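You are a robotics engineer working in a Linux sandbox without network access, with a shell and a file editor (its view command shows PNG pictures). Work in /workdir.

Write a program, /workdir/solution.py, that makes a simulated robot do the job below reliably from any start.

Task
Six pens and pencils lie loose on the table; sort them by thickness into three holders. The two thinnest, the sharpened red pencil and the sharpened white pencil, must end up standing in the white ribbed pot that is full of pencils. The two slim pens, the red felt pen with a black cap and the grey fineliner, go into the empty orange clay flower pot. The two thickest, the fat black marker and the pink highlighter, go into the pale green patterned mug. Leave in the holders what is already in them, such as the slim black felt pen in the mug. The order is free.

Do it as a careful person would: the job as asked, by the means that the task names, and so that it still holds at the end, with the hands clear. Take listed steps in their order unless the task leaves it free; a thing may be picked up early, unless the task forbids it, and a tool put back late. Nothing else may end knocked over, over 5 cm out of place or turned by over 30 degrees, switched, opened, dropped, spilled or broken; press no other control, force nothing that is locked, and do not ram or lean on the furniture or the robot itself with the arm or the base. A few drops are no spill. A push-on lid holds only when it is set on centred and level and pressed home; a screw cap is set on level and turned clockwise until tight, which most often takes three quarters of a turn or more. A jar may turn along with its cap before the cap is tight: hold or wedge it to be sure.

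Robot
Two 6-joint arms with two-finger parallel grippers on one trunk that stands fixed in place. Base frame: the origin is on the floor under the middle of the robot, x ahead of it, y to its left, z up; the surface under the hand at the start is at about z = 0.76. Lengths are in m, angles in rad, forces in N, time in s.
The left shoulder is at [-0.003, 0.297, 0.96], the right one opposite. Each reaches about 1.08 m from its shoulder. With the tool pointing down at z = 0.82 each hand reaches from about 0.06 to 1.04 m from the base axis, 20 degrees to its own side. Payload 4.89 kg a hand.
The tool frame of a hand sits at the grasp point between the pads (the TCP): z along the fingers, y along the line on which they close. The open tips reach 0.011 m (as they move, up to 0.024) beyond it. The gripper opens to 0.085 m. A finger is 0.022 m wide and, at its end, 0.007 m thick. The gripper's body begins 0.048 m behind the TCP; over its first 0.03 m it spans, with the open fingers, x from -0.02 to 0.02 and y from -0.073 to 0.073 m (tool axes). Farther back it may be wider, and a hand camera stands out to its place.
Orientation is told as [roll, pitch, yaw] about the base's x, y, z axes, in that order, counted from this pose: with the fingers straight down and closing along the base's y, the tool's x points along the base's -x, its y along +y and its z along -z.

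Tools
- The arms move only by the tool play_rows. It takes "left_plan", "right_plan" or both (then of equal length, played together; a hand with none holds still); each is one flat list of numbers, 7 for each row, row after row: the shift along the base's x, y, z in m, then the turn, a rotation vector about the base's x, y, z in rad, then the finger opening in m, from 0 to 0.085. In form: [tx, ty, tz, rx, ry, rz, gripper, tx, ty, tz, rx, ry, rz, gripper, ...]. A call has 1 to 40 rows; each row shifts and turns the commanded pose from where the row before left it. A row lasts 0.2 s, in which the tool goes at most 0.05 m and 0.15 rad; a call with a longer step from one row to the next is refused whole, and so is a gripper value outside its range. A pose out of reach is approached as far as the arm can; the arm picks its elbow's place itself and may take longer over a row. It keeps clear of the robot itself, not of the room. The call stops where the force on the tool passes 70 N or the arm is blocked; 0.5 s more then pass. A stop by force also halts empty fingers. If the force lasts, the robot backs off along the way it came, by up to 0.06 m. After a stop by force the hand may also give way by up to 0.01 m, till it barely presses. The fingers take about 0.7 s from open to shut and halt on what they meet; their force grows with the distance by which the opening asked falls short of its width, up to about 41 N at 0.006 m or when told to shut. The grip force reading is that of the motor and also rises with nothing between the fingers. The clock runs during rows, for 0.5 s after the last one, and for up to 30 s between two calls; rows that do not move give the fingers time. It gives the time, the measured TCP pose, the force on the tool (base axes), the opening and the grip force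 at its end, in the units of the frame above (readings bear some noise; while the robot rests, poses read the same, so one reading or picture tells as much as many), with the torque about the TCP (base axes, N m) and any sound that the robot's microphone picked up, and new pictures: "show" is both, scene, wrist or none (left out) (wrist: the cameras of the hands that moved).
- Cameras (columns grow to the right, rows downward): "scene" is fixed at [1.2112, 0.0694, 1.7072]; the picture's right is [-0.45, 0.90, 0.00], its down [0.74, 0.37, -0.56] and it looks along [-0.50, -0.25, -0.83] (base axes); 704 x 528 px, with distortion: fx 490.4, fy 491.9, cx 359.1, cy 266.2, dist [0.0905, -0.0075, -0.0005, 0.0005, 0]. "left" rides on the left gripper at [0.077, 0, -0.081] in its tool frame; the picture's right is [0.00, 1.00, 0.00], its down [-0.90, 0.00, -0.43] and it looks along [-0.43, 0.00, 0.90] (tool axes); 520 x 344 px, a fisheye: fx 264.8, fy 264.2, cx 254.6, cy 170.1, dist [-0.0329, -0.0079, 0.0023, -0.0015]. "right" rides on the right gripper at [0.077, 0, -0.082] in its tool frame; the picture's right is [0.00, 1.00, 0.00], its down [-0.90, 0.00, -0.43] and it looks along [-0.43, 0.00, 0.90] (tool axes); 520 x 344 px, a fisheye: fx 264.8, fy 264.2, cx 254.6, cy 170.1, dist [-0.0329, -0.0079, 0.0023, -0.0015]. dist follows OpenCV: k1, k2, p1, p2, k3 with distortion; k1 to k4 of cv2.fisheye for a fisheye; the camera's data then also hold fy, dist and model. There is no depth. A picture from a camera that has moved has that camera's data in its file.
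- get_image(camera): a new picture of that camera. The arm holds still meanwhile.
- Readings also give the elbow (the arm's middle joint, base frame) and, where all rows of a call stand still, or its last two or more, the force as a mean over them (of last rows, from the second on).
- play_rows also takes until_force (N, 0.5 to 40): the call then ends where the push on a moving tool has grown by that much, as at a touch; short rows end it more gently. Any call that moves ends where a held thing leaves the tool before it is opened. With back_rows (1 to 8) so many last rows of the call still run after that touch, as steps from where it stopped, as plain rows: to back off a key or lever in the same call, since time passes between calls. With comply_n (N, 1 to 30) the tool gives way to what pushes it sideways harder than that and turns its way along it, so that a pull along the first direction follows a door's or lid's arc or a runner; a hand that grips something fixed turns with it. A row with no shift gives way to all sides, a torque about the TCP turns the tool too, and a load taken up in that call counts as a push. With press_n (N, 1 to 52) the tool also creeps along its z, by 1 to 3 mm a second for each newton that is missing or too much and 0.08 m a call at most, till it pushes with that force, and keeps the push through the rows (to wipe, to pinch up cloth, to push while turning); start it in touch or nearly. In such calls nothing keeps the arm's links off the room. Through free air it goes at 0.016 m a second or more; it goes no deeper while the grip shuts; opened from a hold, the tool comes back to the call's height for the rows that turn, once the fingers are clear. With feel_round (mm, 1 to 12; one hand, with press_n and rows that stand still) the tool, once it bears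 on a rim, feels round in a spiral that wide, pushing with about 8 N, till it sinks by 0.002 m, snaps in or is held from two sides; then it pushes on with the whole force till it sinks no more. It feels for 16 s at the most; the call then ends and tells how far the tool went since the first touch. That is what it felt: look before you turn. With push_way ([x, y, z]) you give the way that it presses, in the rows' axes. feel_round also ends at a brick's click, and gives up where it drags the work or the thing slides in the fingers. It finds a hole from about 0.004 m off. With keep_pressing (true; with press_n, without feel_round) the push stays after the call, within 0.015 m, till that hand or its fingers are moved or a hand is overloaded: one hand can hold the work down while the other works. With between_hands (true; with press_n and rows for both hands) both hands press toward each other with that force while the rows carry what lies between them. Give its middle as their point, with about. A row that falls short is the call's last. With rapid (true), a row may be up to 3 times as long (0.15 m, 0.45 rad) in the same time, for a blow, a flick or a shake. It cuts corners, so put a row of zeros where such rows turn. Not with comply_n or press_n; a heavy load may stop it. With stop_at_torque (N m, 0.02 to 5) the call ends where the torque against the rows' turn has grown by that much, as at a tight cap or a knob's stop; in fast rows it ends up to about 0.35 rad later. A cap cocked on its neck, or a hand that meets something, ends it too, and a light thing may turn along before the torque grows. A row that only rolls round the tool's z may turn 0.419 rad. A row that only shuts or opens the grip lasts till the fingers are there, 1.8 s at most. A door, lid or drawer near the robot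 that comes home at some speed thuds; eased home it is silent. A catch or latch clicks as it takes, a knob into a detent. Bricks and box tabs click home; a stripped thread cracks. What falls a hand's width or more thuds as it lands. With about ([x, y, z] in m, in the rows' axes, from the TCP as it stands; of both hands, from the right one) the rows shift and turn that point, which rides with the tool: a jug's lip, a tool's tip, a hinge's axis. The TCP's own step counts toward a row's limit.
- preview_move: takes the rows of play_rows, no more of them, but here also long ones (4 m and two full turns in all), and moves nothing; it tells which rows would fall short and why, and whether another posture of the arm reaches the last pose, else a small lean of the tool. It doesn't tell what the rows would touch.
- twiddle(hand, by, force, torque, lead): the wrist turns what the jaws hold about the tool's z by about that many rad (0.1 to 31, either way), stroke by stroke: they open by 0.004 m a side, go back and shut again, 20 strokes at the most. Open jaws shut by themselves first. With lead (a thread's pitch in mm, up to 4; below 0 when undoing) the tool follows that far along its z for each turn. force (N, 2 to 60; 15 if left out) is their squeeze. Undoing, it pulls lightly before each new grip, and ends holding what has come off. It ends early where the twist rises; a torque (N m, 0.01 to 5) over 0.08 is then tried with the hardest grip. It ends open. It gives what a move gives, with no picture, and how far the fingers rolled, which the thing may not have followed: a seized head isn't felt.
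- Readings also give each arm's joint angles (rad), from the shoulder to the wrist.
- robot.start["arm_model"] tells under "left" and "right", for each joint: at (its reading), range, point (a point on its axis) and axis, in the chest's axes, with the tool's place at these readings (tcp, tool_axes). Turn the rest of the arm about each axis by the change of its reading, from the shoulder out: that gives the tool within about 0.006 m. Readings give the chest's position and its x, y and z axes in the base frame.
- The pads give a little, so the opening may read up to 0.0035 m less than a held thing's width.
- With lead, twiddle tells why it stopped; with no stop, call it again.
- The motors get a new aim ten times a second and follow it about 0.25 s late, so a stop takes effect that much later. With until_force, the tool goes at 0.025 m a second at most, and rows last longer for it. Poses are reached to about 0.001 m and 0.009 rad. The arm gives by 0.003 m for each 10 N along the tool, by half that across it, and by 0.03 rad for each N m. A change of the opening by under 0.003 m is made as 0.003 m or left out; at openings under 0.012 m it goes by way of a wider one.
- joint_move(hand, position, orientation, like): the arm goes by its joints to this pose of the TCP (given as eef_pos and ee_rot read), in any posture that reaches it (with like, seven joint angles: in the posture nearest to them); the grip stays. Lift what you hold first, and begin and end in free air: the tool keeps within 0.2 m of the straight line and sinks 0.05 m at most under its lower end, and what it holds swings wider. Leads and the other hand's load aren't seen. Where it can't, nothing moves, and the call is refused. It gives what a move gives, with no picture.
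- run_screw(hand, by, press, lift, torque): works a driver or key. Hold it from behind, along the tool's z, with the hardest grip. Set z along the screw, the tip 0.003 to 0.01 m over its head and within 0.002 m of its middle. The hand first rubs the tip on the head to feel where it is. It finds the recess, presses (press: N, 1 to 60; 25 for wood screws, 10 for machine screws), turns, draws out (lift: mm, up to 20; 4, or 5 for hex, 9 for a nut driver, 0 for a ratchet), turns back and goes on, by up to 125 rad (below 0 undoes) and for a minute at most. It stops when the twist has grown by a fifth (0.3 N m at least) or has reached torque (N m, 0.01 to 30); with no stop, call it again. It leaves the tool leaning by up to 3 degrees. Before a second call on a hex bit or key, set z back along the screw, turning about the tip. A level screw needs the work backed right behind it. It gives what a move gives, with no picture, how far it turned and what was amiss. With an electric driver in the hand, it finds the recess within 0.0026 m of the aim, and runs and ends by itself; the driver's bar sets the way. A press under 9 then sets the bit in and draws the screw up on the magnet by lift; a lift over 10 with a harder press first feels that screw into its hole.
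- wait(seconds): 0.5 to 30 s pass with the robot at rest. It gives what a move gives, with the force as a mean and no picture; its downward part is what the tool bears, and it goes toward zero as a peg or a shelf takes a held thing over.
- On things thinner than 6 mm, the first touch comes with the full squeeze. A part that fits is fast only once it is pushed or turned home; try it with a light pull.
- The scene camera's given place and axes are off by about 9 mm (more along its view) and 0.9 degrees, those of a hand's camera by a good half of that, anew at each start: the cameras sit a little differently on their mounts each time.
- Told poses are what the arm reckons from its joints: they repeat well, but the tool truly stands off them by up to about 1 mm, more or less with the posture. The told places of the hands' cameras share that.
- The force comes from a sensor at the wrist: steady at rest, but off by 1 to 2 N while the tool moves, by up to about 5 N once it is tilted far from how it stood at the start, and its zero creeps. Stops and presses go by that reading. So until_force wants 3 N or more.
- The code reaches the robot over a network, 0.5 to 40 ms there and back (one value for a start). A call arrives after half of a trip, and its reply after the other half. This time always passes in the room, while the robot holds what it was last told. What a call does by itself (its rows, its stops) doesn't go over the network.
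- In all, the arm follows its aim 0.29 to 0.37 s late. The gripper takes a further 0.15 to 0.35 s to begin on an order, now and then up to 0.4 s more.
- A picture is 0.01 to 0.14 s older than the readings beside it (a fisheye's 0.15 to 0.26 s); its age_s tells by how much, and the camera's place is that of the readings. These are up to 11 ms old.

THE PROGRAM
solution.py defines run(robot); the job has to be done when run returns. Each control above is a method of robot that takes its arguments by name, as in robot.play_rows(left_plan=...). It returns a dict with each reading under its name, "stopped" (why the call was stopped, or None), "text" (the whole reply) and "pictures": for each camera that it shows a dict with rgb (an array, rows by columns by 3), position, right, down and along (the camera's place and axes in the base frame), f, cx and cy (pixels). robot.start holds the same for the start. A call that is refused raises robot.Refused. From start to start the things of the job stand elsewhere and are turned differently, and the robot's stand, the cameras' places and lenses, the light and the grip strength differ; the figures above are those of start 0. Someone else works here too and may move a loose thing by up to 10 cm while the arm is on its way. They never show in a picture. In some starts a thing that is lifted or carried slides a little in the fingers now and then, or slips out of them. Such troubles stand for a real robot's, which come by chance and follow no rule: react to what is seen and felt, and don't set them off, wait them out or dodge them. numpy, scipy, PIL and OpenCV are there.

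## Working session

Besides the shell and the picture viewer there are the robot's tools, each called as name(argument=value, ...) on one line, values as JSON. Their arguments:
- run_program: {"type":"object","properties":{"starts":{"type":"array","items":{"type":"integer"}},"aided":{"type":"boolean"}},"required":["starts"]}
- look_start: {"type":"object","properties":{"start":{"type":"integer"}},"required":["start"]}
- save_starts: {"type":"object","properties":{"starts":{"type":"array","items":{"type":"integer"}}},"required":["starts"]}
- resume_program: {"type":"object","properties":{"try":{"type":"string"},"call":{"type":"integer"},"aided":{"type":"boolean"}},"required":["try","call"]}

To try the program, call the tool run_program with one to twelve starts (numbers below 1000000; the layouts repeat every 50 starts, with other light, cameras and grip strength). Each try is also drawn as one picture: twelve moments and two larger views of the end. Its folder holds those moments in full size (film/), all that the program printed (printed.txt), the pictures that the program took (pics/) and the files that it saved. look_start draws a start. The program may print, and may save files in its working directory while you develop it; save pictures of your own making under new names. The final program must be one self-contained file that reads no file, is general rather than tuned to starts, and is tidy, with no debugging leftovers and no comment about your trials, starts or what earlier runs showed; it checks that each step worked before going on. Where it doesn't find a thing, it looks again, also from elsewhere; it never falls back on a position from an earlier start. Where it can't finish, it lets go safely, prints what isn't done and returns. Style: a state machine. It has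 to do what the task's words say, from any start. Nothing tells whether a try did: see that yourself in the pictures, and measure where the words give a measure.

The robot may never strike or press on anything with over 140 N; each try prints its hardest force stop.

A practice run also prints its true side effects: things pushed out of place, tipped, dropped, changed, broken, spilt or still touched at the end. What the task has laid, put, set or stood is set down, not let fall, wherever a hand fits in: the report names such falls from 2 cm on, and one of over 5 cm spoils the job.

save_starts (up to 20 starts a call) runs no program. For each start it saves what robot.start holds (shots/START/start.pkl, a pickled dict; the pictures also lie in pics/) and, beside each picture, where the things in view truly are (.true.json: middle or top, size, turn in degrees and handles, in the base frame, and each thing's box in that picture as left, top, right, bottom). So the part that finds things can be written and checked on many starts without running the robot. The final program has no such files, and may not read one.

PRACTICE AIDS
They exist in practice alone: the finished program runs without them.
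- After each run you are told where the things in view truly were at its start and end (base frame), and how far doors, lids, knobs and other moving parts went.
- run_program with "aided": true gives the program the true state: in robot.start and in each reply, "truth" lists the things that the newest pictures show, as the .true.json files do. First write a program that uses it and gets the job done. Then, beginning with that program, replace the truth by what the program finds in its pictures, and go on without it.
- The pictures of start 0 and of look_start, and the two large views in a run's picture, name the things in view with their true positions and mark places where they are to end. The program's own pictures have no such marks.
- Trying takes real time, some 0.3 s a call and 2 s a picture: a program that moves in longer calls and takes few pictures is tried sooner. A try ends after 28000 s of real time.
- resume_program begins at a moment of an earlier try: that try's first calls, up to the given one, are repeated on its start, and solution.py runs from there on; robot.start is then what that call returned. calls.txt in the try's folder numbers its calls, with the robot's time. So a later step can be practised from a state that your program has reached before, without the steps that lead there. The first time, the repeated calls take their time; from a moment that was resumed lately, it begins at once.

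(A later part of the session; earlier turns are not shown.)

run_program(starts=[18,627,11,728,30323,9], aided=true)

```text
start 18: the program ran to its end; ended at 468 s after 258 calls; force stops 0; side effects: none; picture: runs/012_start18/film.png
truly, at the start (base frame, m): pencil with a red lead middle [0.537, 0.292, 0.764], turned 129.0 degrees; pencil pot top [0.849, 0.288, 0.767], turned -90.0 degrees; round wooden stand middle [0.885, 0.047, 0.787], turned -90.0 degrees; pencil with a white lead middle [0.61, 0.126, 0.763], turned 6.0 degrees; marker middle [0.414, -0.2, 0.767], turned -90.0 degrees; mug with a seedling pattern middle [0.947, -0.198, 0.809], turned -90.0 degrees; highlighter middle [0.394, -0.33, 0.768], turned -90.0 degrees; felt pen middle [0.405, 0.05, 0.765], turned -90.0 degrees; new clay pot middle [0.757, -0.465, 0.81], turned -4.0 degrees; fineliner middle [0.335, -0.07, 0.764], turned -90.0 degrees; front left viola flower middle [0.829, 0.051, 0.978], turned -90.0 degrees; lowest front viola flower middle [0.818, 0.031, 0.958], turned -90.0 degrees; high middle viola flower middle [0.862, 0.03, 1.011], turned -90.0 degrees; right-hand viola flower middle [0.849, -0.008, 0.99], turned -90.0 degrees; low left viola flower middle [0.903, 0.114, 0.951], turned -90.0 degrees; scribbled paper sheet middle [0.569, -0.034, 0.76], its own corners [[0.489, 0.066, 0.76], [0.501, -0.143, 0.76], [0.649, -0.135, 0.76], [0.637, 0.075, 0.76]], 100% lying open
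truly, at the end (base frame, m): pencil with a red lead middle [0.535, 0.293, 0.764], turned 128.0 degrees; pencil pot top [0.849, 0.288, 0.767], turned -90.0 degrees; round wooden stand middle [0.885, 0.047, 0.787], turned -90.0 degrees; pencil with a white lead middle [0.86, 0.328, 0.83], turned -95.0 degrees; marker middle [0.935, -0.186, 0.833], turned 72.0 degrees; mug with a seedling pattern middle [0.947, -0.198, 0.809], turned -90.0 degrees; felt pen middle [0.747, -0.435, 0.831], turned 14.0 degrees; new clay pot middle [0.757, -0.465, 0.81], turned -4.0 degrees; fineliner middle [0.726, -0.473, 0.83], turned 104.0 degrees; rubber mallet middle [0.32, -0.541, 0.779], turned -90.0 degrees; rubber stamp middle [0.5, -0.6, 0.799], turned -90.0 degrees; ink pad middle [0.505, -0.507, 0.766], turned 0.0 degrees; ink pad lid middle [0.505, -0.433, 0.762], turned to 180.0 degrees (shut 0.0, open 180.0); twig plant label middle [0.613, 0.597, 0.766], turned -158.0 degrees; twig plant label middle [0.626, 0.673, 0.765], turned 169.0 degrees
truly, parts that move: ink pad lid turns from 0 (shut) to 180 (open) degrees: 180 at the start, 180 to 180 on the way, 180 at the end; front left nail slides from 0 (shut) to 20 (open) mm: 0 at the start, 0 to 0 on the way, 0 at the end; back left nail slides from 0 (shut) to 20 (open) mm: 0 at the start, 0 to 0 on the way, 0 at the end
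Not done: the red pencil was not seen standing in the white ribbed pot.
states 83 tries [1, 1, 1, 1, 1, 5]

start 627: the program ran to its end; ended at 344 s after 206 calls; force stops 0; side effects: none; picture: runs/012_start627/film.png
truly, at the start (base frame, m): pencil with a red lead middle [0.61, 0.323, 0.764], turned -83.0 degrees; pencil pot top [0.899, 0.338, 0.767], turned -90.0 degrees; round wooden stand middle [0.935, 0.097, 0.787], turned -90.0 degrees; pencil with a white lead middle [0.376, 0.243, 0.763], turned -151.0 degrees; marker middle [0.464, -0.15, 0.767], turned -90.0 degrees; mug with a seedling pattern middle [0.791, -0.122, 0.809], turned 168.0 degrees; highlighter middle [0.444, -0.28, 0.768], turned -90.0 degrees; felt pen middle [0.455, 0.1, 0.765], turned -90.0 degrees; new clay pot middle [0.747, -0.364, 0.81], turned 13.0 degrees; fineliner middle [0.385, -0.02, 0.764], turned -90.0 degrees; felt pen cap middle [0.407, 0.1, 0.765], turned -90.0 degrees; front left viola flower middle [0.879, 0.102, 0.978], turned -90.0 degrees; scribbled paper sheet middle [0.619, 0.016, 0.76], its own corners [[0.539, 0.116, 0.76], [0.551, -0.093, 0.76], [0.699, -0.085, 0.76], [0.687, 0.125, 0.76]], 100% lying open; lowest front viola flower middle [0.868, 0.081, 0.958], turned -90.0 degrees; mount board card middle [0.565, -0.26, 0.761], turned -87.0 degrees; marker cap middle [0.413, -0.15, 0.768], turned -90.0 degrees
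truly, at the end (base frame, m): pencil with a red lead middle [0.933, 0.369, 0.841], turned 11.0 degrees; pencil pot top [0.899, 0.338, 0.767], turned -90.0 degrees; round wooden stand middle [0.935, 0.097, 0.787], turned -90.0 degrees; pencil with a white lead middle [0.916, 0.379, 0.832], turned 75.0 degrees; marker middle [0.788, -0.103, 0.844], turned 45.0 degrees; mug with a seedling pattern middle [0.791, -0.122, 0.809], turned 168.0 degrees; highlighter middle [0.795, -0.142, 0.824], turned 68.0 degrees; felt pen middle [0.718, -0.369, 0.83], turned 106.0 degrees; new clay pot middle [0.747, -0.364, 0.81], turned 13.0 degrees; fineliner middle [0.744, -0.391, 0.828], turned 180.0 degrees; rubber mallet middle [0.37, -0.491, 0.779], turned -90.0 degrees; claw hammer middle [0.401, 0.825, 0.773], turned -90.0 degrees; rubber stamp middle [0.55, -0.55, 0.799], turned -90.0 degrees; ink pad middle [0.555, -0.457, 0.766], turned 0.0 degrees
truly, parts that move: ink pad lid turns from 0 (shut) to 180 (open) degrees: 180 at the start, 180 to 180 on the way, 180 at the end
states 63 tries [1, 1, 1, 1, 1, 1]

start 11: the program ran to its end; ended at 362 s after 205 calls; force stops 0; side effects: none; picture: runs/012_start11/film.png
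truly, at the start (base frame, m): pencil with a red lead middle [0.402, 0.225, 0.764], turned -66.0 degrees; pencil pot top [0.849, 0.338, 0.767], turned -90.0 degrees; round wooden stand middle [0.885, 0.097, 0.787], turned -90.0 degrees; pencil with a white lead middle [0.279, 0.187, 0.763], turned -139.0 degrees; marker middle [0.414, -0.15, 0.767], turned -90.0 degrees; mug with a seedling pattern middle [0.821, -0.118, 0.809], turned -143.0 degrees; highlighter middle [0.394, -0.28, 0.768], turned -90.0 degrees; felt pen middle [0.405, 0.1, 0.765], turned -90.0 degrees; new clay pot middle [0.74, -0.309, 0.81], turned -49.0 degrees; fineliner middle [0.335, -0.02, 0.764], turned -90.0 degrees; mount board card middle [0.515, -0.26, 0.761], turned -87.0 degrees; marker cap middle [0.363, -0.15, 0.768], turned -90.0 degrees; highlighter cap middle [0.359, -0.28, 0.768], turned -90.0 degrees; front left viola flower middle [0.829, 0.102, 0.978], turned -90.0 degrees; scribbled paper sheet middle [0.569, 0.016, 0.76], its own corners [[0.489, 0.116, 0.76], [0.501, -0.093, 0.76], [0.649, -0.085, 0.76], [0.637, 0.125, 0.76]], 100% lying open; ink pad lid middle [0.505, -0.383, 0.762], turned to 180.0 degrees (shut 0.0, open 180.0)
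truly, at the end (base frame, m): pencil with a red lead middle [0.86, 0.377, 0.853], turned 102.0 degrees; pencil pot top [0.849, 0.338, 0.767], turned -90.0 degrees; round wooden stand middle [0.885, 0.097, 0.787], turned -90.0 degrees; pencil with a white lead middle [0.864, 0.379, 0.831], turned 55.0 degrees; marker middle [0.841, -0.123, 0.844], turned 14.0 degrees; mug with a seedling pattern middle [0.821, -0.118, 0.809], turned -143.0 degrees; highlighter middle [0.823, -0.11, 0.808], turned 101.0 degrees; felt pen middle [0.754, -0.279, 0.831], turned -43.0 degrees; new clay pot middle [0.74, -0.309, 0.81], turned -49.0 degrees; fineliner middle [0.714, -0.293, 0.83], turned 58.0 degrees; rubber mallet middle [0.32, -0.491, 0.779], turned -90.0 degrees; rubber stamp middle [0.5, -0.55, 0.799], turned -90.0 degrees; claw hammer middle [0.351, 0.825, 0.773], turned -90.0 degrees; ink pad middle [0.505, -0.457, 0.766], turned 0.0 degrees; twig plant label middle [0.612, 0.648, 0.766], turned -158.0 degrees; ink pad lid middle [0.505, -0.383, 0.762], turned to 180.0 degrees (shut 0.0, open 180.0)
truly, parts that move: ink pad lid turns from 0 (shut) to 180 (open) degrees: 180 at the start, 180 to 180 on the way, 180 at the end
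states 63 tries [1, 1, 1, 1, 1, 1]

start 728: the program ran to its end; ended at 368 s after 205 calls; force stops 0; side effects: none; picture: runs/012_start728/film.png
truly, at the start (base frame, m): pencil with a red lead middle [0.46, 0.481, 0.764], turned -1.0 degrees; pencil pot top [0.849, 0.288, 0.767], turned -90.0 degrees; round wooden stand middle [0.885, 0.047, 0.787], turned -90.0 degrees; pencil with a white lead middle [0.415, 0.219, 0.763], turned -145.0 degrees; marker middle [0.414, -0.2, 0.767], turned -90.0 degrees; mug with a seedling pattern middle [0.846, -0.182, 0.809], turned -130.0 degrees; highlighter middle [0.394, -0.33, 0.768], turned -90.0 degrees; felt pen middle [0.405, 0.05, 0.765], turned -90.0 degrees; new clay pot middle [0.663, -0.39, 0.81], turned -178.0 degrees; fineliner middle [0.335, -0.07, 0.764], turned -90.0 degrees; front left viola flower middle [0.829, 0.051, 0.978], turned -90.0 degrees; lowest front viola flower middle [0.818, 0.031, 0.958], turned -90.0 degrees; mount board card middle [0.515, -0.31, 0.761], turned -87.0 degrees; pencil with a black lead middle [0.812, 0.268, 0.834], turned 9.0 degrees; high middle viola flower middle [0.862, 0.03, 1.011], turned -90.0 degrees; pencil with a dark grey lead middle [0.814, 0.277, 0.825], turned 13.0 degrees
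truly, at the end (base frame, m): pencil with a red lead middle [0.858, 0.328, 0.854], turned 42.0 degrees; pencil pot top [0.849, 0.288, 0.767], turned -90.0 degrees; round wooden stand middle [0.885, 0.047, 0.787], turned -90.0 degrees; pencil with a white lead middle [0.86, 0.33, 0.831], turned 92.0 degrees; marker middle [0.836, -0.182, 0.84], turned 119.0 degrees; mug with a seedling pattern middle [0.846, -0.182, 0.809], turned -130.0 degrees; felt pen middle [0.637, -0.372, 0.831], turned 45.0 degrees; new clay pot middle [0.663, -0.39, 0.81], turned -178.0 degrees; fineliner middle [0.647, -0.417, 0.83], turned 135.0 degrees; rubber mallet middle [0.32, -0.541, 0.779], turned -90.0 degrees; claw hammer middle [0.351, 0.775, 0.773], turned -90.0 degrees; rubber stamp middle [0.5, -0.6, 0.799], turned -90.0 degrees; ink pad middle [0.505, -0.507, 0.766], turned 0.0 degrees; ink pad lid middle [0.505, -0.433, 0.762], turned to 180.0 degrees (shut 0.0, open 180.0); twig plant label middle [0.626, 0.673, 0.765], turned 169.0 degrees
truly, parts that move: ink pad lid turns from 0 (shut) to 180 (open) degrees: 180 at the start, 180 to 180 on the way, 180 at the end
states 63 tries [1, 1, 1, 1, 1, 1]

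start 30323: the program ran to its end; ended at 360 s after 204 calls; force stops 0; side effects: none; picture: runs/012_start30323/film.png
truly, at the start (base frame, m): pencil with a red lead middle [0.53, 0.184, 0.764], turned -31.0 degrees; pencil pot top [0.849, 0.288, 0.767], turned -90.0 degrees; round wooden stand middle [0.885, 0.047, 0.787], turned -90.0 degrees; pencil with a white lead middle [0.383, 0.255, 0.763], turned -96.0 degrees; marker middle [0.414, -0.2, 0.767], turned -90.0 degrees; mug with a seedling pattern middle [0.961, -0.151, 0.809], turned 38.0 degrees; highlighter middle [0.394, -0.33, 0.768], turned -90.0 degrees; felt pen middle [0.405, 0.05, 0.765], turned -90.0 degrees; new clay pot middle [0.801, -0.346, 0.81], turned -55.0 degrees; fineliner middle [0.335, -0.07, 0.764], turned -90.0 degrees; front left viola flower middle [0.829, 0.051, 0.978], turned -90.0 degrees; lowest front viola flower middle [0.818, 0.031, 0.958], turned -90.0 degrees; high middle viola flower middle [0.862, 0.03, 1.011], turned -90.0 degrees; mount board card middle [0.515, -0.31, 0.761], turned -87.0 degrees; right-hand viola flower middle [0.849, -0.008, 0.99], turned -90.0 degrees; ink pad lid middle [0.505, -0.433, 0.762], turned to 180.0 degrees (shut 0.0, open 180.0)
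truly, at the end (base frame, m): pencil with a red lead middle [0.855, 0.328, 0.854], turned 67.0 degrees; pencil pot top [0.849, 0.288, 0.767], turned -90.0 degrees; round wooden stand middle [0.885, 0.047, 0.787], turned -90.0 degrees; pencil with a white lead middle [0.862, 0.33, 0.831], turned 83.0 degrees; marker middle [0.931, -0.152, 0.844], turned -16.0 degrees; mug with a seedling pattern middle [0.961, -0.151, 0.809], turned 38.0 degrees; highlighter middle [0.946, -0.153, 0.828], turned -68.0 degrees; felt pen middle [0.783, -0.372, 0.831], turned 151.0 degrees; new clay pot middle [0.801, -0.346, 0.81], turned -55.0 degrees; fineliner middle [0.773, -0.331, 0.83], turned 60.0 degrees; rubber mallet middle [0.32, -0.541, 0.779], turned -90.0 degrees; claw hammer middle [0.351, 0.775, 0.773], turned -90.0 degrees; rubber stamp middle [0.5, -0.6, 0.799], turned -90.0 degrees; ink pad middle [0.505, -0.507, 0.766], turned 0.0 degrees; ink pad lid middle [0.505, -0.433, 0.762], turned to 180.0 degrees (shut 0.0, open 180.0); twig plant label middle [0.613, 0.597, 0.766], turned -158.0 degrees
truly, parts that move: ink pad lid turns from 0 (shut) to 180 (open) degrees: 180 at the start, 180 to 180 on the way, 180 at the end; front left nail slides from 0 (shut) to 20 (open) mm: 0 at the start, 0 to 0 on the way, 0 at the end; front right nail slides from 0 (shut) to 20 (open) mm: 0 at the start, 0 to 0 on the way, 0 at the end
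states 63 tries [1, 1, 1, 1, 1, 1]

start 9: the program ran to its end; ended at 359 s after 204 calls; force stops 0; side effects: none; picture: runs/012_start9/film.png
truly, at the start (base frame, m): pencil with a red lead middle [0.469, 0.495, 0.764], turned -163.0 degrees; pencil pot top [0.849, 0.338, 0.767], turned -90.0 degrees; round wooden stand middle [0.885, 0.097, 0.787], turned -90.0 degrees; pencil with a white lead middle [0.327, 0.311, 0.763], turned -55.0 degrees; marker middle [0.414, -0.15, 0.767], turned -90.0 degrees; mug with a seedling pattern middle [0.887, -0.093, 0.809], turned -163.0 degrees; highlighter middle [0.394, -0.28, 0.768], turned -90.0 degrees; felt pen middle [0.405, 0.1, 0.765], turned -90.0 degrees; new clay pot middle [0.848, -0.359, 0.81], turned -103.0 degrees; fineliner middle [0.335, -0.02, 0.764], turned -90.0 degrees; front left viola flower middle [0.829, 0.101, 0.978], turned -90.0 degrees; pencil with a black lead middle [0.812, 0.318, 0.834], turned 9.0 degrees; pencil with a dark grey lead middle [0.814, 0.327, 0.825], turned 13.0 degrees; hb graphite pencil middle [0.825, 0.3, 0.839], turned -130.0 degrees; pencil with a sky blue lead middle [0.82, 0.374, 0.843], turned 131.0 degrees; lowest front viola flower middle [0.818, 0.081, 0.958], turned -90.0 degrees
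truly, at the end (base frame, m): pencil with a red lead middle [0.872, 0.367, 0.83], turned -172.0 degrees; pencil pot top [0.849, 0.338, 0.767], turned -90.0 degrees; round wooden stand middle [0.885, 0.097, 0.787], turned -90.0 degrees; pencil with a white lead middle [0.861, 0.379, 0.831], turned 84.0 degrees; marker middle [0.917, -0.104, 0.844], turned 0.0 degrees; mug with a seedling pattern middle [0.887, -0.093, 0.809], turned -163.0 degrees; highlighter middle [0.915, -0.071, 0.824], turned -15.0 degrees; felt pen middle [0.832, -0.331, 0.831], turned 30.0 degrees; new clay pot middle [0.848, -0.359, 0.81], turned -103.0 degrees; fineliner middle [0.824, -0.373, 0.828], turned 121.0 degrees; rubber mallet middle [0.32, -0.491, 0.779], turned -90.0 degrees; rubber stamp middle [0.5, -0.55, 0.799], turned -90.0 degrees; claw hammer middle [0.351, 0.825, 0.773], turned -90.0 degrees; ink pad middle [0.505, -0.457, 0.766], turned 0.0 degrees; ink pad lid middle [0.505, -0.383, 0.762], turned to 180.0 degrees (shut 0.0, open 180.0); twig plant label middle [0.613, 0.647, 0.766], turned -158.0 degrees
truly, parts that move: ink pad lid turns from 0 (shut) to 180 (open) degrees: 180 at the start, 180 to 180 on the way, 180 at the end; front left nail slides from 0 (shut) to 20 (open) mm: 0 at the start, 0 to 0 on the way, 0 at the end; front right nail slides from 0 (shut) to 20 (open) mm: 0 at the start, 0 to 0 on the way, 0 at the end
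states 63 tries [1, 1, 1, 1, 1, 1]
```

```bash
cd /workdir; ls; ls runs | tail -20; wc -l src/*; cat runs/012_start18/trace.txt | head -150
```

```text
build.sh
cams.pkl
dev.py
mosaic.py
mounts.pkl
pics
potfit.py
potgeo.py
potp.pkl
potseg.pkl
potseg2.pkl
r3.py
recal.pkl
runs
shots
solution.py
src
start0
t_cal.py
t_cal2.py
t_cal3.py
t_col.py
t_h.py
t_held.py
t_hull.py
t_lines.py
t_new.py
t_pen.py
t_plan.py
t_pot.py
t_rim.py
t_stand.py
t_x.py
t_y.py
t_z.py
truth.py
v
010_start15
010_start16
010_start17
010_start18
010_start19
010_start20
011_start121
011_start2222
011_start30323
011_start424
011_start500525
011_start627
011_start728
011_start9829
012_start11
012_start18
012_start30323
012_start627
012_start728
012_start9
   96 src/a_base.py
  226 src/b_arm.py
  177 src/c_view.py
   64 src/collect.py
  331 src/d_things.py
   67 src/e_contents.py
   89 src/exp1.py
  171 src/f_plans.py
   71 src/g_held.py
  365 src/h_job.py
   48 src/kin0.py
   64 src/z_dev.py
 1769 total
[17|20s] survey None -> choose (6.0s) highlighter:0.99 marker:0.87 fineliner:0.99 pen:0.94 pencil:0.88 pencil:1.02 {'potted plant': [0.91, 0.06], 'clay pot': [0.758, -0.467], 'white ribbed pot': [0.852, 0.287], 'mug': [0.949, -0.181]}
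[23|38s] choose pink highlighter -> plan (0.6s) rim 0.77 off 0.5
[23|38s] plan pink highlighter -> approach (2.5s) right a45 end1 skew0.0
[28|48s] approach pink highlighter -> pinch (0.1s) highlighter:1.02 highlighter:1.02
[33|55s] pinch pink highlighter -> sight (0.1s) short -1.5
[35|59s] sight pink highlighter -> carry (0.2s) give -0.3 y 0.8 m 0.95 rim 0.74 off 0.7
[36|61s] carry pink highlighter -> aim (0.6s) cost 3.07 up [0.19 0.12 0.97]
[38|63s] aim pink highlighter -> lower (0.1s) give -0.3 y 0.9 m 0.91
[39|70s] lower pink highlighter -> release (0.0s) short 0.9
[42|75s] release pink highlighter -> confirm (0.0s) 
[48|83s] confirm pink highlighter -> choose (0.6s) rim 0.84 off 0.0 new 0.99
[48|83s] choose black marker -> plan (0.0s) 
[48|83s] plan black marker -> approach (2.4s) right a38 end0 skew0.0
[53|95s] approach black marker -> pinch (0.3s) marker:1.00 marker:1.02
[58|102s] pinch black marker -> sight (0.0s) short -1.2
[60|106s] sight black marker -> carry (0.2s) give 0.3 y 1.2 m 0.92 rim 0.74 off 0.7
[61|109s] carry black marker -> aim (0.6s) cost 4.66 up [-0.08 -0.04  1.  ]
[63|110s] aim black marker -> lower (0.1s) give -0.2 y 1.4 m 0.93
[64|118s] lower black marker -> release (0.0s) short 0.1
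[67|123s] release black marker -> confirm (0.0s) 
[73|130s] confirm black marker -> choose (0.6s) rim 0.86 off 0.5 new 0.90
[79|137s] choose grey fineliner -> plan (0.5s) rim 0.81 off 0.0
[79|137s] plan grey fineliner -> approach (0.6s) right a45 end0 skew0.0
[84|145s] approach grey fineliner -> pinch (0.2s) fineliner:1.02 fineliner:0.99
[89|152s] pinch grey fineliner -> sight (0.0s) short -1.1
[91|156s] sight grey fineliner -> carry (0.2s) give -0.2 y 1.1 m 0.99 rim 0.70 off 1.1
[92|159s] carry grey fineliner -> aim (0.7s) cost 0.27 up [-0.22 -0.06  0.97]
[94|161s] aim grey fineliner -> lower (0.1s) give -0.2 y 1.3 m 0.98
[95|168s] lower grey fineliner -> release (0.0s) short 0.1
[98|173s] release grey fineliner -> confirm (0.0s) 
[104|179s] confirm grey fineliner -> choose (0.9s) rim 0.80 off 0.0 new 0.73
[104|179s] choose red felt pen -> plan (0.0s) 
[104|179s] plan red felt pen -> approach (0.6s) right a45 end0 skew0.0
[109|188s] approach red felt pen -> pinch (0.2s) pen:1.01 pen:1.01
[114|195s] pinch red felt pen -> sight (0.0s) short -1.0
[116|200s] sight red felt pen -> carry (0.2s) give -5.8 y 0.1 m 0.77 rim 0.58 off 0.7
[117|204s] carry red felt pen -> aim (0.5s) cost 0.30 up [-0.03  0.22  0.97]
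[119|205s] aim red felt pen -> lower (0.1s) give -5.3 y -0.0 m 0.95
[120|212s] lower red felt pen -> release (0.0s) short -0.4
[123|217s] release red felt pen -> confirm (0.0s) 
[129|225s] confirm red felt pen -> choose (0.6s) rim 0.80 off 0.5 new 0.98
[140|244s] choose white pencil -> plan (0.8s) rim 0.57 off 0.0
[140|244s] plan white pencil -> approach (0.8s) left a45 end1 skew0.0
[146|259s] approach white pencil -> pinch (0.1s) pencil:1.02 pencil:0.97
[151|266s] pinch white pencil -> sight (0.0s) short -1.3
[153|270s] sight white pencil -> carry (0.2s) give -0.2 y 1.3 m 0.83 rim 0.52 off 2.1
[154|275s] carry white pencil -> aim (0.8s) cost 1.53 up [0.01 0.16 0.99]
[156|276s] aim white pencil -> lower (0.1s) give -0.2 y 0.5 m 0.96
[158|286s] lower white pencil -> release (0.0s) short 0.2
[162|291s] release white pencil -> confirm (0.0s) 
[172|305s] confirm white pencil -> choose (1.0s) rim 0.55 off 1.5 new 0.74
[172|305s] choose red pencil -> plan (0.0s) 
[172|305s] plan red pencil -> approach (1.7s) left a45 end0 skew0.0
[177|313s] approach red pencil -> pinch (0.1s) pencil:1.02 pencil:1.02
[182|320s] pinch red pencil -> sight (0.0s) short -0.9
[184|324s] sight red pencil -> put_back (0.2s) give -5.4 y 0.0 m 0.33
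[189|339s] put_back red pencil -> choose (0.1s) short 0.3 pencil:1.02
[189|339s] choose red pencil -> plan (0.0s) 
[189|339s] plan red pencil -> approach (1.7s) left a45 end0 skew0.0
[194|345s] approach red pencil -> pinch (0.1s) pencil:1.02 pencil:1.01
[199|352s] pinch red pencil -> sight (0.0s) short -1.0
[201|356s] sight red pencil -> put_back (0.2s) give -7.4 y 0.5 m 0.34
[206|371s] put_back red pencil -> choose (0.1s) short -0.1 pencil:1.01
[206|371s] choose red pencil -> plan (0.0s) 
[206|371s] plan red pencil -> approach (1.6s) left a45 end0 skew0.0
[211|376s] approach red pencil -> pinch (0.1s) pencil:1.02 pencil:1.02
[216|383s] pinch red pencil -> sight (0.0s) short -1.2
[218|387s] sight red pencil -> put_back (0.2s) give -3.9 y 0.5 m 0.36
[223|402s] put_back red pencil -> choose (0.1s) short 0.7 pencil:1.02
[223|402s] choose red pencil -> plan (0.0s) 
[223|402s] plan red pencil -> approach (1.7s) left a45 end0 skew0.0
[228|407s] approach red pencil -> pinch (0.1s) pencil:1.02 pencil:1.02
[233|414s] pinch red pencil -> sight (0.0s) short -1.0
[235|418s] sight red pencil -> put_back (0.2s) give 0.1 y -1.3 m 0.35
[240|433s] put_back red pencil -> choose (0.1s) short 0.8 pencil:1.02
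[240|433s] choose red pencil -> plan (0.0s) 
[240|433s] plan red pencil -> approach (1.7s) left a45 end0 skew0.0
[245|439s] approach red pencil -> pinch (0.1s) pencil:1.02 pencil:1.02
[250|445s] pinch red pencil -> sight (0.0s) short -1.1
[252|449s] sight red pencil -> put_back (0.2s) give -0.4 y 1.0 m 0.25
[257|464s] put_back red pencil -> choose (0.1s) short 0.5 pencil:1.02
[257|464s] choose red pencil -> finish (0.0s) 
[258|468s] finish red pencil -> None (0.0s) 
```

```bash
cd /workdir; cat src/g_held.py src/h_job.py src/z_dev.py
```

```text
# ---------------------------------------------------------------------------------- the pen in the fingers

SHADE_WEIGHTS = np.array([1.0, 3.0, 3.0], np.float32)
LIGHTING = np.array([1.2, 0.25, 0.25])        # how far light and shadow can shift a pen's shades


def unlike(difference, scale):
    """From 0 for equal shades toward 1 for those that differ by well over the scale."""
    return np.tanh(np.linalg.norm(difference * SHADE_WEIGHTS, axis=-1) / scale)


def lanes(view, middles, offsets):
    """The shades beside points of the tool frame, at each of some offsets along its y."""
    return [view.sample(view.shades, view.tool.carry(middles + [0.0, y, 0.0])) for y in offsets]


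def fit_slant(view, grip):
    """Turns a grip sideways until the pen covers a smooth strip of the picture, with an edge on each side."""
    slants, offsets = (part.reshape(-1, 1) for part in np.meshgrid(np.arange(-0.16, 0.16, 0.003),
                                                                   np.arange(-0.002, 0.0021, 0.0004)))
    middles = replace(grip, slant=slants).point(np.linspace(0.018, max(grip.reach - 0.026, 0.03), 30))
    score = 1.0
    for side in (-1, 1):
        inner, outer = lanes(view, middles + offsets[..., None] * [0, 1, 0],
                             side * (grip.pen.radius + np.array([-0.001, 0.001])))
        score = score * unlike(inner - outer, 1.0).mean(1) * (1 - unlike(np.diff(inner, axis=1), 0.5).mean(1)) ** 2
    best = score > 0.9 * score.max()
    return replace(grip, slant=float(np.mean(slants[best] + offsets[best] / grip.reach)))


class Likeness:
    """The colours along a freshly taken pen, by which it is found again if it gives way in the fingers."""

    def __init__(self, view, grip):
        self.grip = fit_slant(view, grip)
        stations = np.arange(0.001, grip.reach - 0.022, 0.001)
        self.stations = stations[view.frames(view.tool.carry(self.grip.point(stations)))]
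        self.shades = self.along(view, self.grip)[0]

    def along(self, view, grip):
        """At the stations of a pen so gripped: its shades, its contrast to what is beside it, the pixels spanned."""
        middles = grip.point(self.stations)
        left, *inside, right = lanes(view, middles, grip.pen.radius * np.array([-1.5, -0.4, 0.0, 0.4, 1.5]))
        shades = np.mean(inside, 0)
        contrast = np.maximum(unlike(shades - left, 0.3), unlike(shades - right, 0.3))
        points = view.tool.carry(middles)
        spans = np.linalg.norm(np.gradient(view.project(points), axis=-2), axis=-1) * view.frames(points)
        return shades, contrast, spans

    def refit(self, view):
        """The grip that a new picture shows, and the share of the pen that matches there (0 to 1).

        Its weight makes a pen either slide toward its tip, or droop away from the camera.
        """
        grip = self.grip
        gives = np.arange(-1.1 * grip.reach, 0.03, 0.0005)[:, None]
        for _ in range(2):
            grip = fit_slant(view, grip)
            shades, contrast, spans = self.along(view, self.given_way(grip.slant, gives))
            change = shades - self.shades
            change -= np.clip(np.median(change[:, len(self.stations) // 2:], 1, keepdims=True), -LIGHTING, LIGHTING)
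            allowed = [0.7, 0.1, 0.1] + 0.3 * np.linalg.norm(self.shades[:, 1:], axis=1, keepdims=True)
            match = np.exp(-0.5 * np.sum((change / allowed) ** 2, -1)) * contrast
            best = np.argmax(np.sum((match - 0.4) * spans, 1) - 200 * np.abs(gives[:, 0]))
            grip = self.given_way(grip.slant, gives[best, 0])
        return grip, np.average(match[best], weights=spans[best] + 1e-9)

    def given_way(self, slant, by):
        grip = self.grip
        return Grip(grip.pen, grip.angle + np.minimum(by, 0) / grip.reach, grip.reach + np.maximum(by, 0), slant)


# ---------------------------------------------------------------------------------- the job

# Hand poses from which the table is surveyed: x, y, pitch and yaw (degrees), all at one height.
SURVEY_HEIGHT = 1.08
SURVEY = {"left": [(0.70, 0.20, 0, 20), (0.70, 0.48, 0, -20), (0.42, 0.22, 18, 0), (0.40, 0.52, 18, 0)],
          "right": [(0.72, -0.45, 0, 20), (0.74, -0.18, 0, -20), (0.42, -0.10, 18, 0), (0.40, -0.42, 18, 0)]}
# Changes to all of them, for looking again from elsewhere when something was not found.
SURVEY_CHANGES = [(0.0, 0.0, 0, 0), (0.16, -0.1, 0, 15), (0.12, 0.13, 0, -15), (-0.06, 0.0, 10, 0)]
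# Azimuth (from the robot's side) and tilt, in degrees, of the views into a holder.
SIGHTS = [(0, 20), (120, 16), (240, 16)]
SIGHTS_IF_CROWDED = [(0, 20), (90, 18), (0, 3), (180, 18), (270, 18)]

MAX_TRIES = 5               # for each pen
MAX_STEPS = 250
LIKELY, CERTAIN = 0.35, 0.7     # matches of a lying pen
RIM_SEEN = 0.33


def parking(hand):
    return Pose.of([0.35, 0.6 * SIDE[hand], 1.1], [0.0, 0.0, 0.0])


class Job:
    """The state machine: each state is a method that does one step, checks it and returns the next.

    survey -> choose -> plan -> approach -> pinch -> sight -> carry -> aim -> lower -> release -> confirm -> choose
    A step that fails leads to recover; choose ends in finish when no pen is left to try.
    """

    def __init__(self, robot):
        self.robot, self.body = robot, Body(robot)
        self.cameras = {}
        self.stands, self.contents = {}, {}
        self.lying, self.maps = {}, {}
        self.placed, self.tries, self.failed_surveys = set(), Counter(), 0
        self.hand = self.pen = self.pick = self.grasp = self.grip = self.likeness = self.berth = None

    def run(self):
        state = self.survey
        for _ in range(MAX_STEPS):
            if state == self.finish:
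                break
            state = self.step(state)
        if self.holds_pen():
            self.step(self.put_back)
        self.step(self.finish)
        for pen in PENS:
            if pen not in self.placed:
                print(f"Not done: the {pen.name} was not seen standing in the {pen.holder.name}.")

    def step(self, state):
        try:
            return state()
        except (Blocked, self.robot.Refused) as trouble:
            print(f"Trouble in {state.__name__}: {trouble}")
            return self.recover

    # ------------------------------------------------------------------------------ moving and holding

    def columns(self, but=None):
        return [(*xy, radius, TABLE_Z + height) for stand, xy in self.stands.items() if stand is not but
                for radius, height in stand.outline]

    def go(self, pose):
        self.body.travel(self.hand, pose, self.columns())

    def go_to_first(self, poses):
        """Goes to the first of the poses that has a free way to it; gives its number, or None."""
        for number, pose in enumerate(poses):
            way = self.body.route(self.hand, pose, self.columns())
            if way is not None:
                self.body.move(self.hand, way, 0.045 if self.grip is None else 0.035)
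                return number
        return None

    def rise(self, by, stride=0.03):
        self.body.move(self.hand, [self.body.pose(self.hand).shifted(by * UP)], stride)

    def use(self, hand):
        """Makes this the working hand; the one that worked so far goes out of the way."""
        if self.hand not in (None, hand):
            self.go(parking(self.hand))
        self.hand = hand

    def holds_pen(self):
        return self.grip is not None and abs(self.body.width(self.hand) - 2 * self.pen.radius) < 0.003

    def note_grip(self, grip):
        self.grip = grip
        self.body.load[self.hand] = NO_LOAD if grip is None else grip.balls

    def let_go(self, opening):
        self.note_grip(None)
        self.body.set_fingers(self.hand, opening)

    # ------------------------------------------------------------------------------ looking

    def blinds(self):
        return [(*xy, stand.body[0], TABLE_Z + stand.body[1]) for stand, xy in self.stands.items()]

    def look(self):
        picture = self.robot.get_image(camera=self.hand)["pictures"][self.hand]
        return View(picture, self.body.width(self.hand), self.cameras.get(self.hand, Camera()),
                    self.body.load[self.hand])

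    def views_of_table(self):
        """The working hand's views of its half of the table; the first ones also calibrate its camera."""
        views, change = [], SURVEY_CHANGES[self.failed_surveys % len(SURVEY_CHANGES)]
        for x, y, pitch, yaw in np.add(SURVEY[self.hand], change):
            if self.go_to_first([Pose.of([x, y, SURVEY_HEIGHT], np.radians([0, pitch, yaw]))]) is not None:
                views.append(self.look())
        if self.hand not in self.cameras:
            views.append(View(self.robot.start["pictures"][self.hand], WIDE_OPEN, Camera()))
            self.cameras[self.hand] = calibrate(views)
            views = [View(view.picture, view.opening, self.cameras[self.hand]) for view in views]
        return views

    def view_into(self, holder, sight=None):
        """A close view down into a holder: from about that azimuth and tilt, or on the way to the berth."""
        xy, arm = self.stands[holder], self.body.arms[self.hand]
        home = np.arctan2(*(arm.base[:2] - xy)[::-1])
        sides = grid(home + np.radians(np.arange(0, 360, 30.0)), np.radians([5.0, 13.0, 20.0, 28.0])).reshape(-1, 2)
        aim = [-0.22, 0.0 if self.grip is None else 0.3, 1.0]
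        poses, outward, cost = camera_poses(on_table(xy, 0.07), leaning(*sides.T), (0.25, 0.29, 0.34, 0.38), aim)
        angles = arm.solve(poses)[0]

        def motion(pose):
            return np.linalg.norm(angles - arm.solve(Pose.stack([pose]))[0], axis=1)

        if sight is None:
            cost = cost + 0.1 * (motion(self.body.pose(self.hand)) ** 2 + motion(self.berth.entry(self.grip)) ** 2)
        else:
            wanted = leaning(home + np.radians(sight[0]), np.radians(sight[1]))
            cost = cost + np.linalg.norm(outward - wanted, axis=1) + 0.03 * motion(self.body.pose(self.hand))
        wherever_it_is = (*xy, 0.16, TABLE_Z + holder.top - 0.01)
        clear = np.flatnonzero(self.body.clearance(self.hand, poses, self.columns() + [wherever_it_is]) > 0.025)
        if self.go_to_first(poses[i] for i in clear[np.argsort(cost[clear])[:8]]) is None:
            return None
        return self.look()

    def examine(self, holder):
        """Measures where a holder stands and what is in it; gives the views, or None if it is not there."""
        before = self.contents.pop(holder, None)
        for _ in range(3):
            sights = SIGHTS_IF_CROWDED if holder is PENCIL_POT else SIGHTS
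            views = [view for view in (self.view_into(holder, sight) for sight in sights) if view]
            xy = find_stand(holder, views[-2:], self.stands, self.stands[holder])
            if xy is None or rim_scores(holder, views[-2:], xy[None])[0] < RIM_SEEN:
                return None
            shift, self.stands[holder] = np.linalg.norm(xy - self.stands[holder]), xy
            if shift < 0.025 and all(rim_scores(holder, [view], xy[None])[0] > 0.7 * RIM_SEEN for view in views):
                self.stands[holder] = fit_rim(holder, views, xy, 0.004)[0]
                self.contents[holder] = Contents(holder, self.stands[holder], views, before)
                return views
        return None

    def find_near(self, views, xy):
        """Looks for the current pen round a point and notes where it lies; tells whether it is there."""
        table = TableMap(views, self.blinds(), xy - 0.22, xy + 0.22)
        lying = table.find(self.pen, CERTAIN, self.lying.pop(self.pen, None))
        if lying:
            self.lying[self.pen], self.maps[self.pen] = lying, table
        return lying is not None

    def follow_grip(self, view):
        """Measures how the pen now sits in the fingers; tells whether it could be made out there."""
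        if not self.holds_pen():
            raise Blocked(f"the {self.pen.name} left the fingers")
        grip, match = self.likeness.refit(view)
        if match > 0.4:
            self.note_grip(grip)
        return match > 0.4

    # ------------------------------------------------------------------------------ planning

    def berths(self, hand, grip, lines):
        holder = self.pen.holder
        return plan_berths(self.body, hand, grip, self.stands[holder], self.contents[holder], lines,
                           self.columns(but=holder))

    def best_way(self, hand):
        """The pick and the berth that together suit this hand best, or None."""
        pen = self.pen
        lines, berths, least, best = free_lines(pen, self.contents[pen.holder]), {}, np.inf, None
        for cost, pick in plan_picks(self.body, hand, pen, self.lying[pen], self.maps[pen], self.columns()):
            if cost + lines[2][0] > least:
                break
            if pick.grip not in berths:
                berths[pick.grip] = self.berths(hand, pick.grip, lines)
            for berth in berths[pick.grip][:1]:
                if cost + berth.cost < least:
                    least, best = cost + berth.cost, (pick, berth)
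        return best

    # ------------------------------------------------------------------------------ states

    def survey(self):
        """Finds the stands and the loose pens in views of the whole table."""
        views = []
        for hand in sorted(SIDE, key=lambda name: name != (self.hand or "left")):
            self.use(hand)
            views += self.views_of_table()
        found = {}
        for stand in (PLANT, CLAY_POT, PENCIL_POT, MUG):
            xy = find_stand(stand, views, found)
            if xy is not None:
                found[stand] = xy
        self.stands.update(found)
        table, wanted = TableMap(views, self.blinds()), [pen for pen in PENS if pen not in self.placed]
        self.lying = {pen: lying for pen in wanted if (lying := table.find(pen, LIKELY))}
        self.maps = dict.fromkeys(self.lying, table)
        complete = all(pen in self.lying and pen.holder in found for pen in wanted)
        self.failed_surveys = 0 if complete else self.failed_surveys + 1
        return self.choose

    def choose(self):
        """Takes on the next pen, and makes sure that its holder has been looked into."""
        left = [pen for pen in PENS if pen not in self.placed and self.tries[pen] < MAX_TRIES]
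        known = [pen for pen in left if pen in self.lying and pen.holder in self.stands]
        if not left:
            return self.finish
        if not known:
            self.tries.update(left)
            return self.survey
        self.pen = known[0]
        self.tries[self.pen] += 1
        self.use("left" if self.stands[self.pen.holder][1] > 0.05 else "right")
        if self.pen.holder not in self.contents and self.examine(self.pen.holder) is None:
            return self.survey
        return self.plan

    def plan(self):
        for hand in (self.hand, OTHER[self.hand]):
            way = self.best_way(hand)
            if way is not None:
                self.pick, self.berth = way
                self.use(hand)
                return self.approach
        raise Blocked(f"neither hand can take the {self.pen.name} to the {self.pen.holder.name}")

    def approach(self):
        """Comes down to the pen in two stages, looking for it anew at each."""
        self.body.opening[self.hand] = self.pick.opening
        self.go(self.pick.pose(self.lying[self.pen]).shifted(LOOK_HEIGHT * UP))
        for height in (0.025, 0.02):
            before = self.lying[self.pen]
            if not self.find_near([self.look()], before.xy):
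                raise Blocked(f"the {self.pen.name} is not where it was")
            if not self.lying[self.pen].close_to(before):
                self.rise(max(self.pick.pose(before).p[2] + LOOK_HEIGHT - self.body.pose(self.hand).p[2], 0.0))
                return self.plan
            self.grasp = self.pick.pose(self.lying[self.pen])
            self.body.move(self.hand, [self.grasp.shifted(height * UP)], 0.03)
        return self.pinch

    def pinch(self):
        """Feels for the table, shuts the fingers just above it and lifts the pen."""
        short = self.body.feel(self.hand, self.grasp, -UP, 0.004)
        if short is None or short > 0.004:
            raise Blocked("the fingers did not find the table beside the pen")
        self.rise(TIP_GAP + 0.0007)
        self.body.set_fingers(self.hand, 0.0)
        self.note_grip(self.pick.grip)
        if not self.holds_pen():
            self.note_grip(None)
            raise Blocked(f"the fingers missed the {self.pen.name}")
        del self.lying[self.pen]
        self.likeness = Likeness(self.look(), self.grip)
        self.rise(0.06, 0.02)
        if not self.holds_pen():
            raise Blocked(f"the {self.pen.name} did not come along")
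        return self.sight

    def sight(self):
        """Checks from above that the holder still stands where it was examined."""
        holder = self.pen.holder
        view = self.view_into(holder)
        if view is None:
            raise Blocked(f"no way to look into the {holder.name}")
        if not self.follow_grip(view):
            return self.put_back
        xy, rim = fit_rim(holder, [view], self.stands[holder], 0.014)
        if rim < RIM_SEEN or np.linalg.norm(xy - self.stands[holder]) > 0.005:
            del self.contents[holder]
            if self.examine(holder) is None:
                return self.put_back
        return self.carry

    def carry(self):
        """Stands the pen upright over the best berth that can be reached."""
        berths = self.berths(self.hand, self.grip, free_lines(self.pen, self.contents[self.pen.holder]))
        number = self.go_to_first(berth.entry(self.grip) for berth in berths)
        if number is None:
            return self.put_back
        self.berth = berths[number]
        return self.aim

    def aim(self):
        """Puts the pen, as it really sits in the fingers, on the berth's line."""
        tip = self.grip.tip
        if not self.follow_grip(self.look()):
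            return self.put_back
        if np.linalg.norm(self.grip.tip - tip) > 0.012:
            return self.carry
        self.body.move(self.hand, [self.berth.entry(self.grip)])
        return self.lower

    def lower(self):
        """Lets the pen down until it touches the holder's floor."""
        holder, berth = self.pen.holder, self.berth
        short = self.body.feel(self.hand, berth.pose(self.grip), -berth.up, 0.012) or 0.0
        if self.holds_pen() and short < 0.02:
            return self.release
        self.contents[holder].felt_at(berth.foot + short * berth.up - on_table(self.stands[holder]))
        self.body.move(self.hand, [berth.entry(self.grip)], 0.015)
        raise Blocked(f"the {self.pen.name} did not reach the holder's floor")

    def release(self):
        grip = self.grip
        self.let_go(release_opening(self.pen))
        self.body.move(self.hand, [self.berth.pose(grip, 0.045)], 0.008)
        self.body.move(self.hand, [self.berth.entry(grip)], 0.03)
        return self.confirm

    def confirm(self):
        """The pen is placed if it shows in the holder and does not lie beside it."""
        holder = self.pen.holder
        views = self.examine(holder)
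        if views is not None and not self.find_near(views, self.stands[holder]) \
                and self.contents[holder].newcomer(self.pen) > 0.4:
            self.placed.add(self.pen)
        return self.choose

    def put_back(self):
        """Lays the pen down where it was taken."""
        self.go(self.grasp.shifted((self.grip.reach + 0.02) * UP))
        self.body.feel(self.hand, self.grasp, -UP, 0.004)
        self.let_go(self.pick.opening)
        self.rise(LOOK_HEIGHT)
        self.find_near([self.look()], self.grasp.p[:2])
        return self.choose

    def recover(self):
        """After a step has failed: tries again with the pen in hand, or frees the hand and looks for the pen."""
        if self.holds_pen():
            self.tries[self.pen] += 1
            if self.tries[self.pen] > MAX_TRIES + 2:
                return self.finish
            return self.sight if self.tries[self.pen] < MAX_TRIES and self.pen.holder in self.contents else self.put_back
        slipped = self.grip is not None
        self.let_go(max(self.body.width(self.hand), 0.03))
        self.rise(np.clip(TABLE_Z + 0.15 - self.body.pose(self.hand).p[2], 0.0, LOOK_HEIGHT))
        if slipped:
            return self.confirm
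        if self.pen is not None and self.find_near([self.look()], self.body.pose(self.hand).p[:2]):
            return self.choose
        return self.survey

    def finish(self):
        self.go(parking(self.hand))


def run(robot):
    Job(robot).run()


# ======================================================================== development only
import pickle as _pickle, time as _time, traceback as _tb
class _Spy:
    def __init__(self, robot):
        self._r, self.start, self.Refused, self.n, self.calls, self.state = robot, robot.start, robot.Refused, 0, [], ''
    def __getattr__(self, name):
        f = getattr(self._r, name)
        def call(**k):
            self.n += 1
            r = f(**k)
            self.calls.append(dict(n=self.n, name=name, state=self.state, stopped=r.get('stopped'), truth=r.get('truth'),
                                   reading={a: b for a, b in r.items() if a.startswith(('left_', 'right_', 'clock'))},
                                   text=r['text'] if name != 'get_image' and ('sound' in r['text'] or 'thud' in r['text'] or r.get('stopped')) else None))
            return r
        return call
_NOTES = []
def _noted(f, fmt):
    def g(*a, **k):
        r = f(*a, **k); t = fmt(r, *a)
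        if t: _NOTES.append(t)
        return r
    return g
Likeness.refit = _noted(Likeness.refit, lambda r, s, v: f"give {((r[0].angle - s.grip.angle) * s.grip.reach + r[0].reach - s.grip.reach) * 1e3:.1f} y {r[0].tip[1] * 1e3:.1f} m {r[1]:.2f}")
Contents.newcomer = _noted(Contents.newcomer, lambda r, *a: f"new {r:.2f}")
fit_rim = _noted(fit_rim, lambda r, h, v, near, w=0: f"rim {r[1]:.2f} off {np.linalg.norm(r[0] - near) * 1e3:.1f}" if w in (0.014, 0.004) else None)
Body.feel = _noted(Body.feel, lambda r, *a: f"short {r and round(r * 1e3, 1)}")
TableMap.find = _noted(TableMap.find, lambda r, s, p, *a: f"{p.name.split()[-1]}:{r.score:.2f}" if r else None)
class _Dev(Job):
    def __init__(self, robot):
        Job.__init__(self, robot); self.log = []; self.lines = []; self.count = 0
    def say(self, text, loud=False):
        self.lines.append(f"[{self.robot.n}|{self.body.reading['clock']:.0f}s] {text}")
        if loud: print(self.lines[-1])
    def look(self):
        v = Job.look(self); P = self.body.pose(self.hand)
        self.log.append(dict(n=self.robot.n, state=self.robot.state, hand=self.hand, pen=self.pen and self.pen.name,
            pic={k: x for k, x in v.picture.items() if k != 'rgb'}, width=v.opening, load=v.load, pose=(v.tool.p, v.tool.R),
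            grip=self.grip and (self.grip.angle, self.grip.reach, self.grip.slant), stands={k.name: x for k, x in self.stands.items()},
            berth=self.berth and (self.berth.foot, self.berth.side, self.berth.up), truth=self.robot.calls[-1]['truth']))
        return v
    def release(self):
        if self.robot.start.get('truth') and self.pen.sharpened: self.robot.state = 'lower'; self.look(); self.robot.state = 'release'
        return Job.release(self)
    def step(self, state):
        self.robot.state = state.__name__; t = _time.process_time(); self.count += 1
        nxt = Job.step(self, state); extra = ' '.join(_NOTES); _NOTES.clear()
        if state.__name__ == 'plan' and self.pick: extra = f"{self.hand} a{np.degrees(self.pick.grip.angle):.0f} end{self.pick.end} skew{self.pick.skew}"
        if state.__name__ == 'survey': extra += ' ' + str({k.name: np.round(x, 3).tolist() for k, x in self.stands.items()})
        if state.__name__ == 'carry' and self.berth: extra = f"cost {self.berth.cost:.2f} up {np.round(self.berth.up, 2)}"
        self.say(f"{state.__name__} {self.pen and self.pen.name} -> {nxt and nxt.__name__} ({_time.process_time() - t:.1f}s) {extra}")
        return nxt
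def run(robot):
    spy = _Spy(robot); job = _JOB(spy)
    try:
        job.run()
    except Exception:
        print(_tb.format_exc()[-1500:])
    finally:
        open('trace.txt', 'w').write('\n'.join(job.lines) + '\n')
        _pickle.dump(dict(looks=job.log, calls=spy.calls, cams={h: (c.mount, c.tint) for h, c in job.cameras.items()}), open('dev.pkl', 'wb'))
        print('states', job.count, 'tries', [job.tries[p] for p in PENS])
_JOB = _Dev
```

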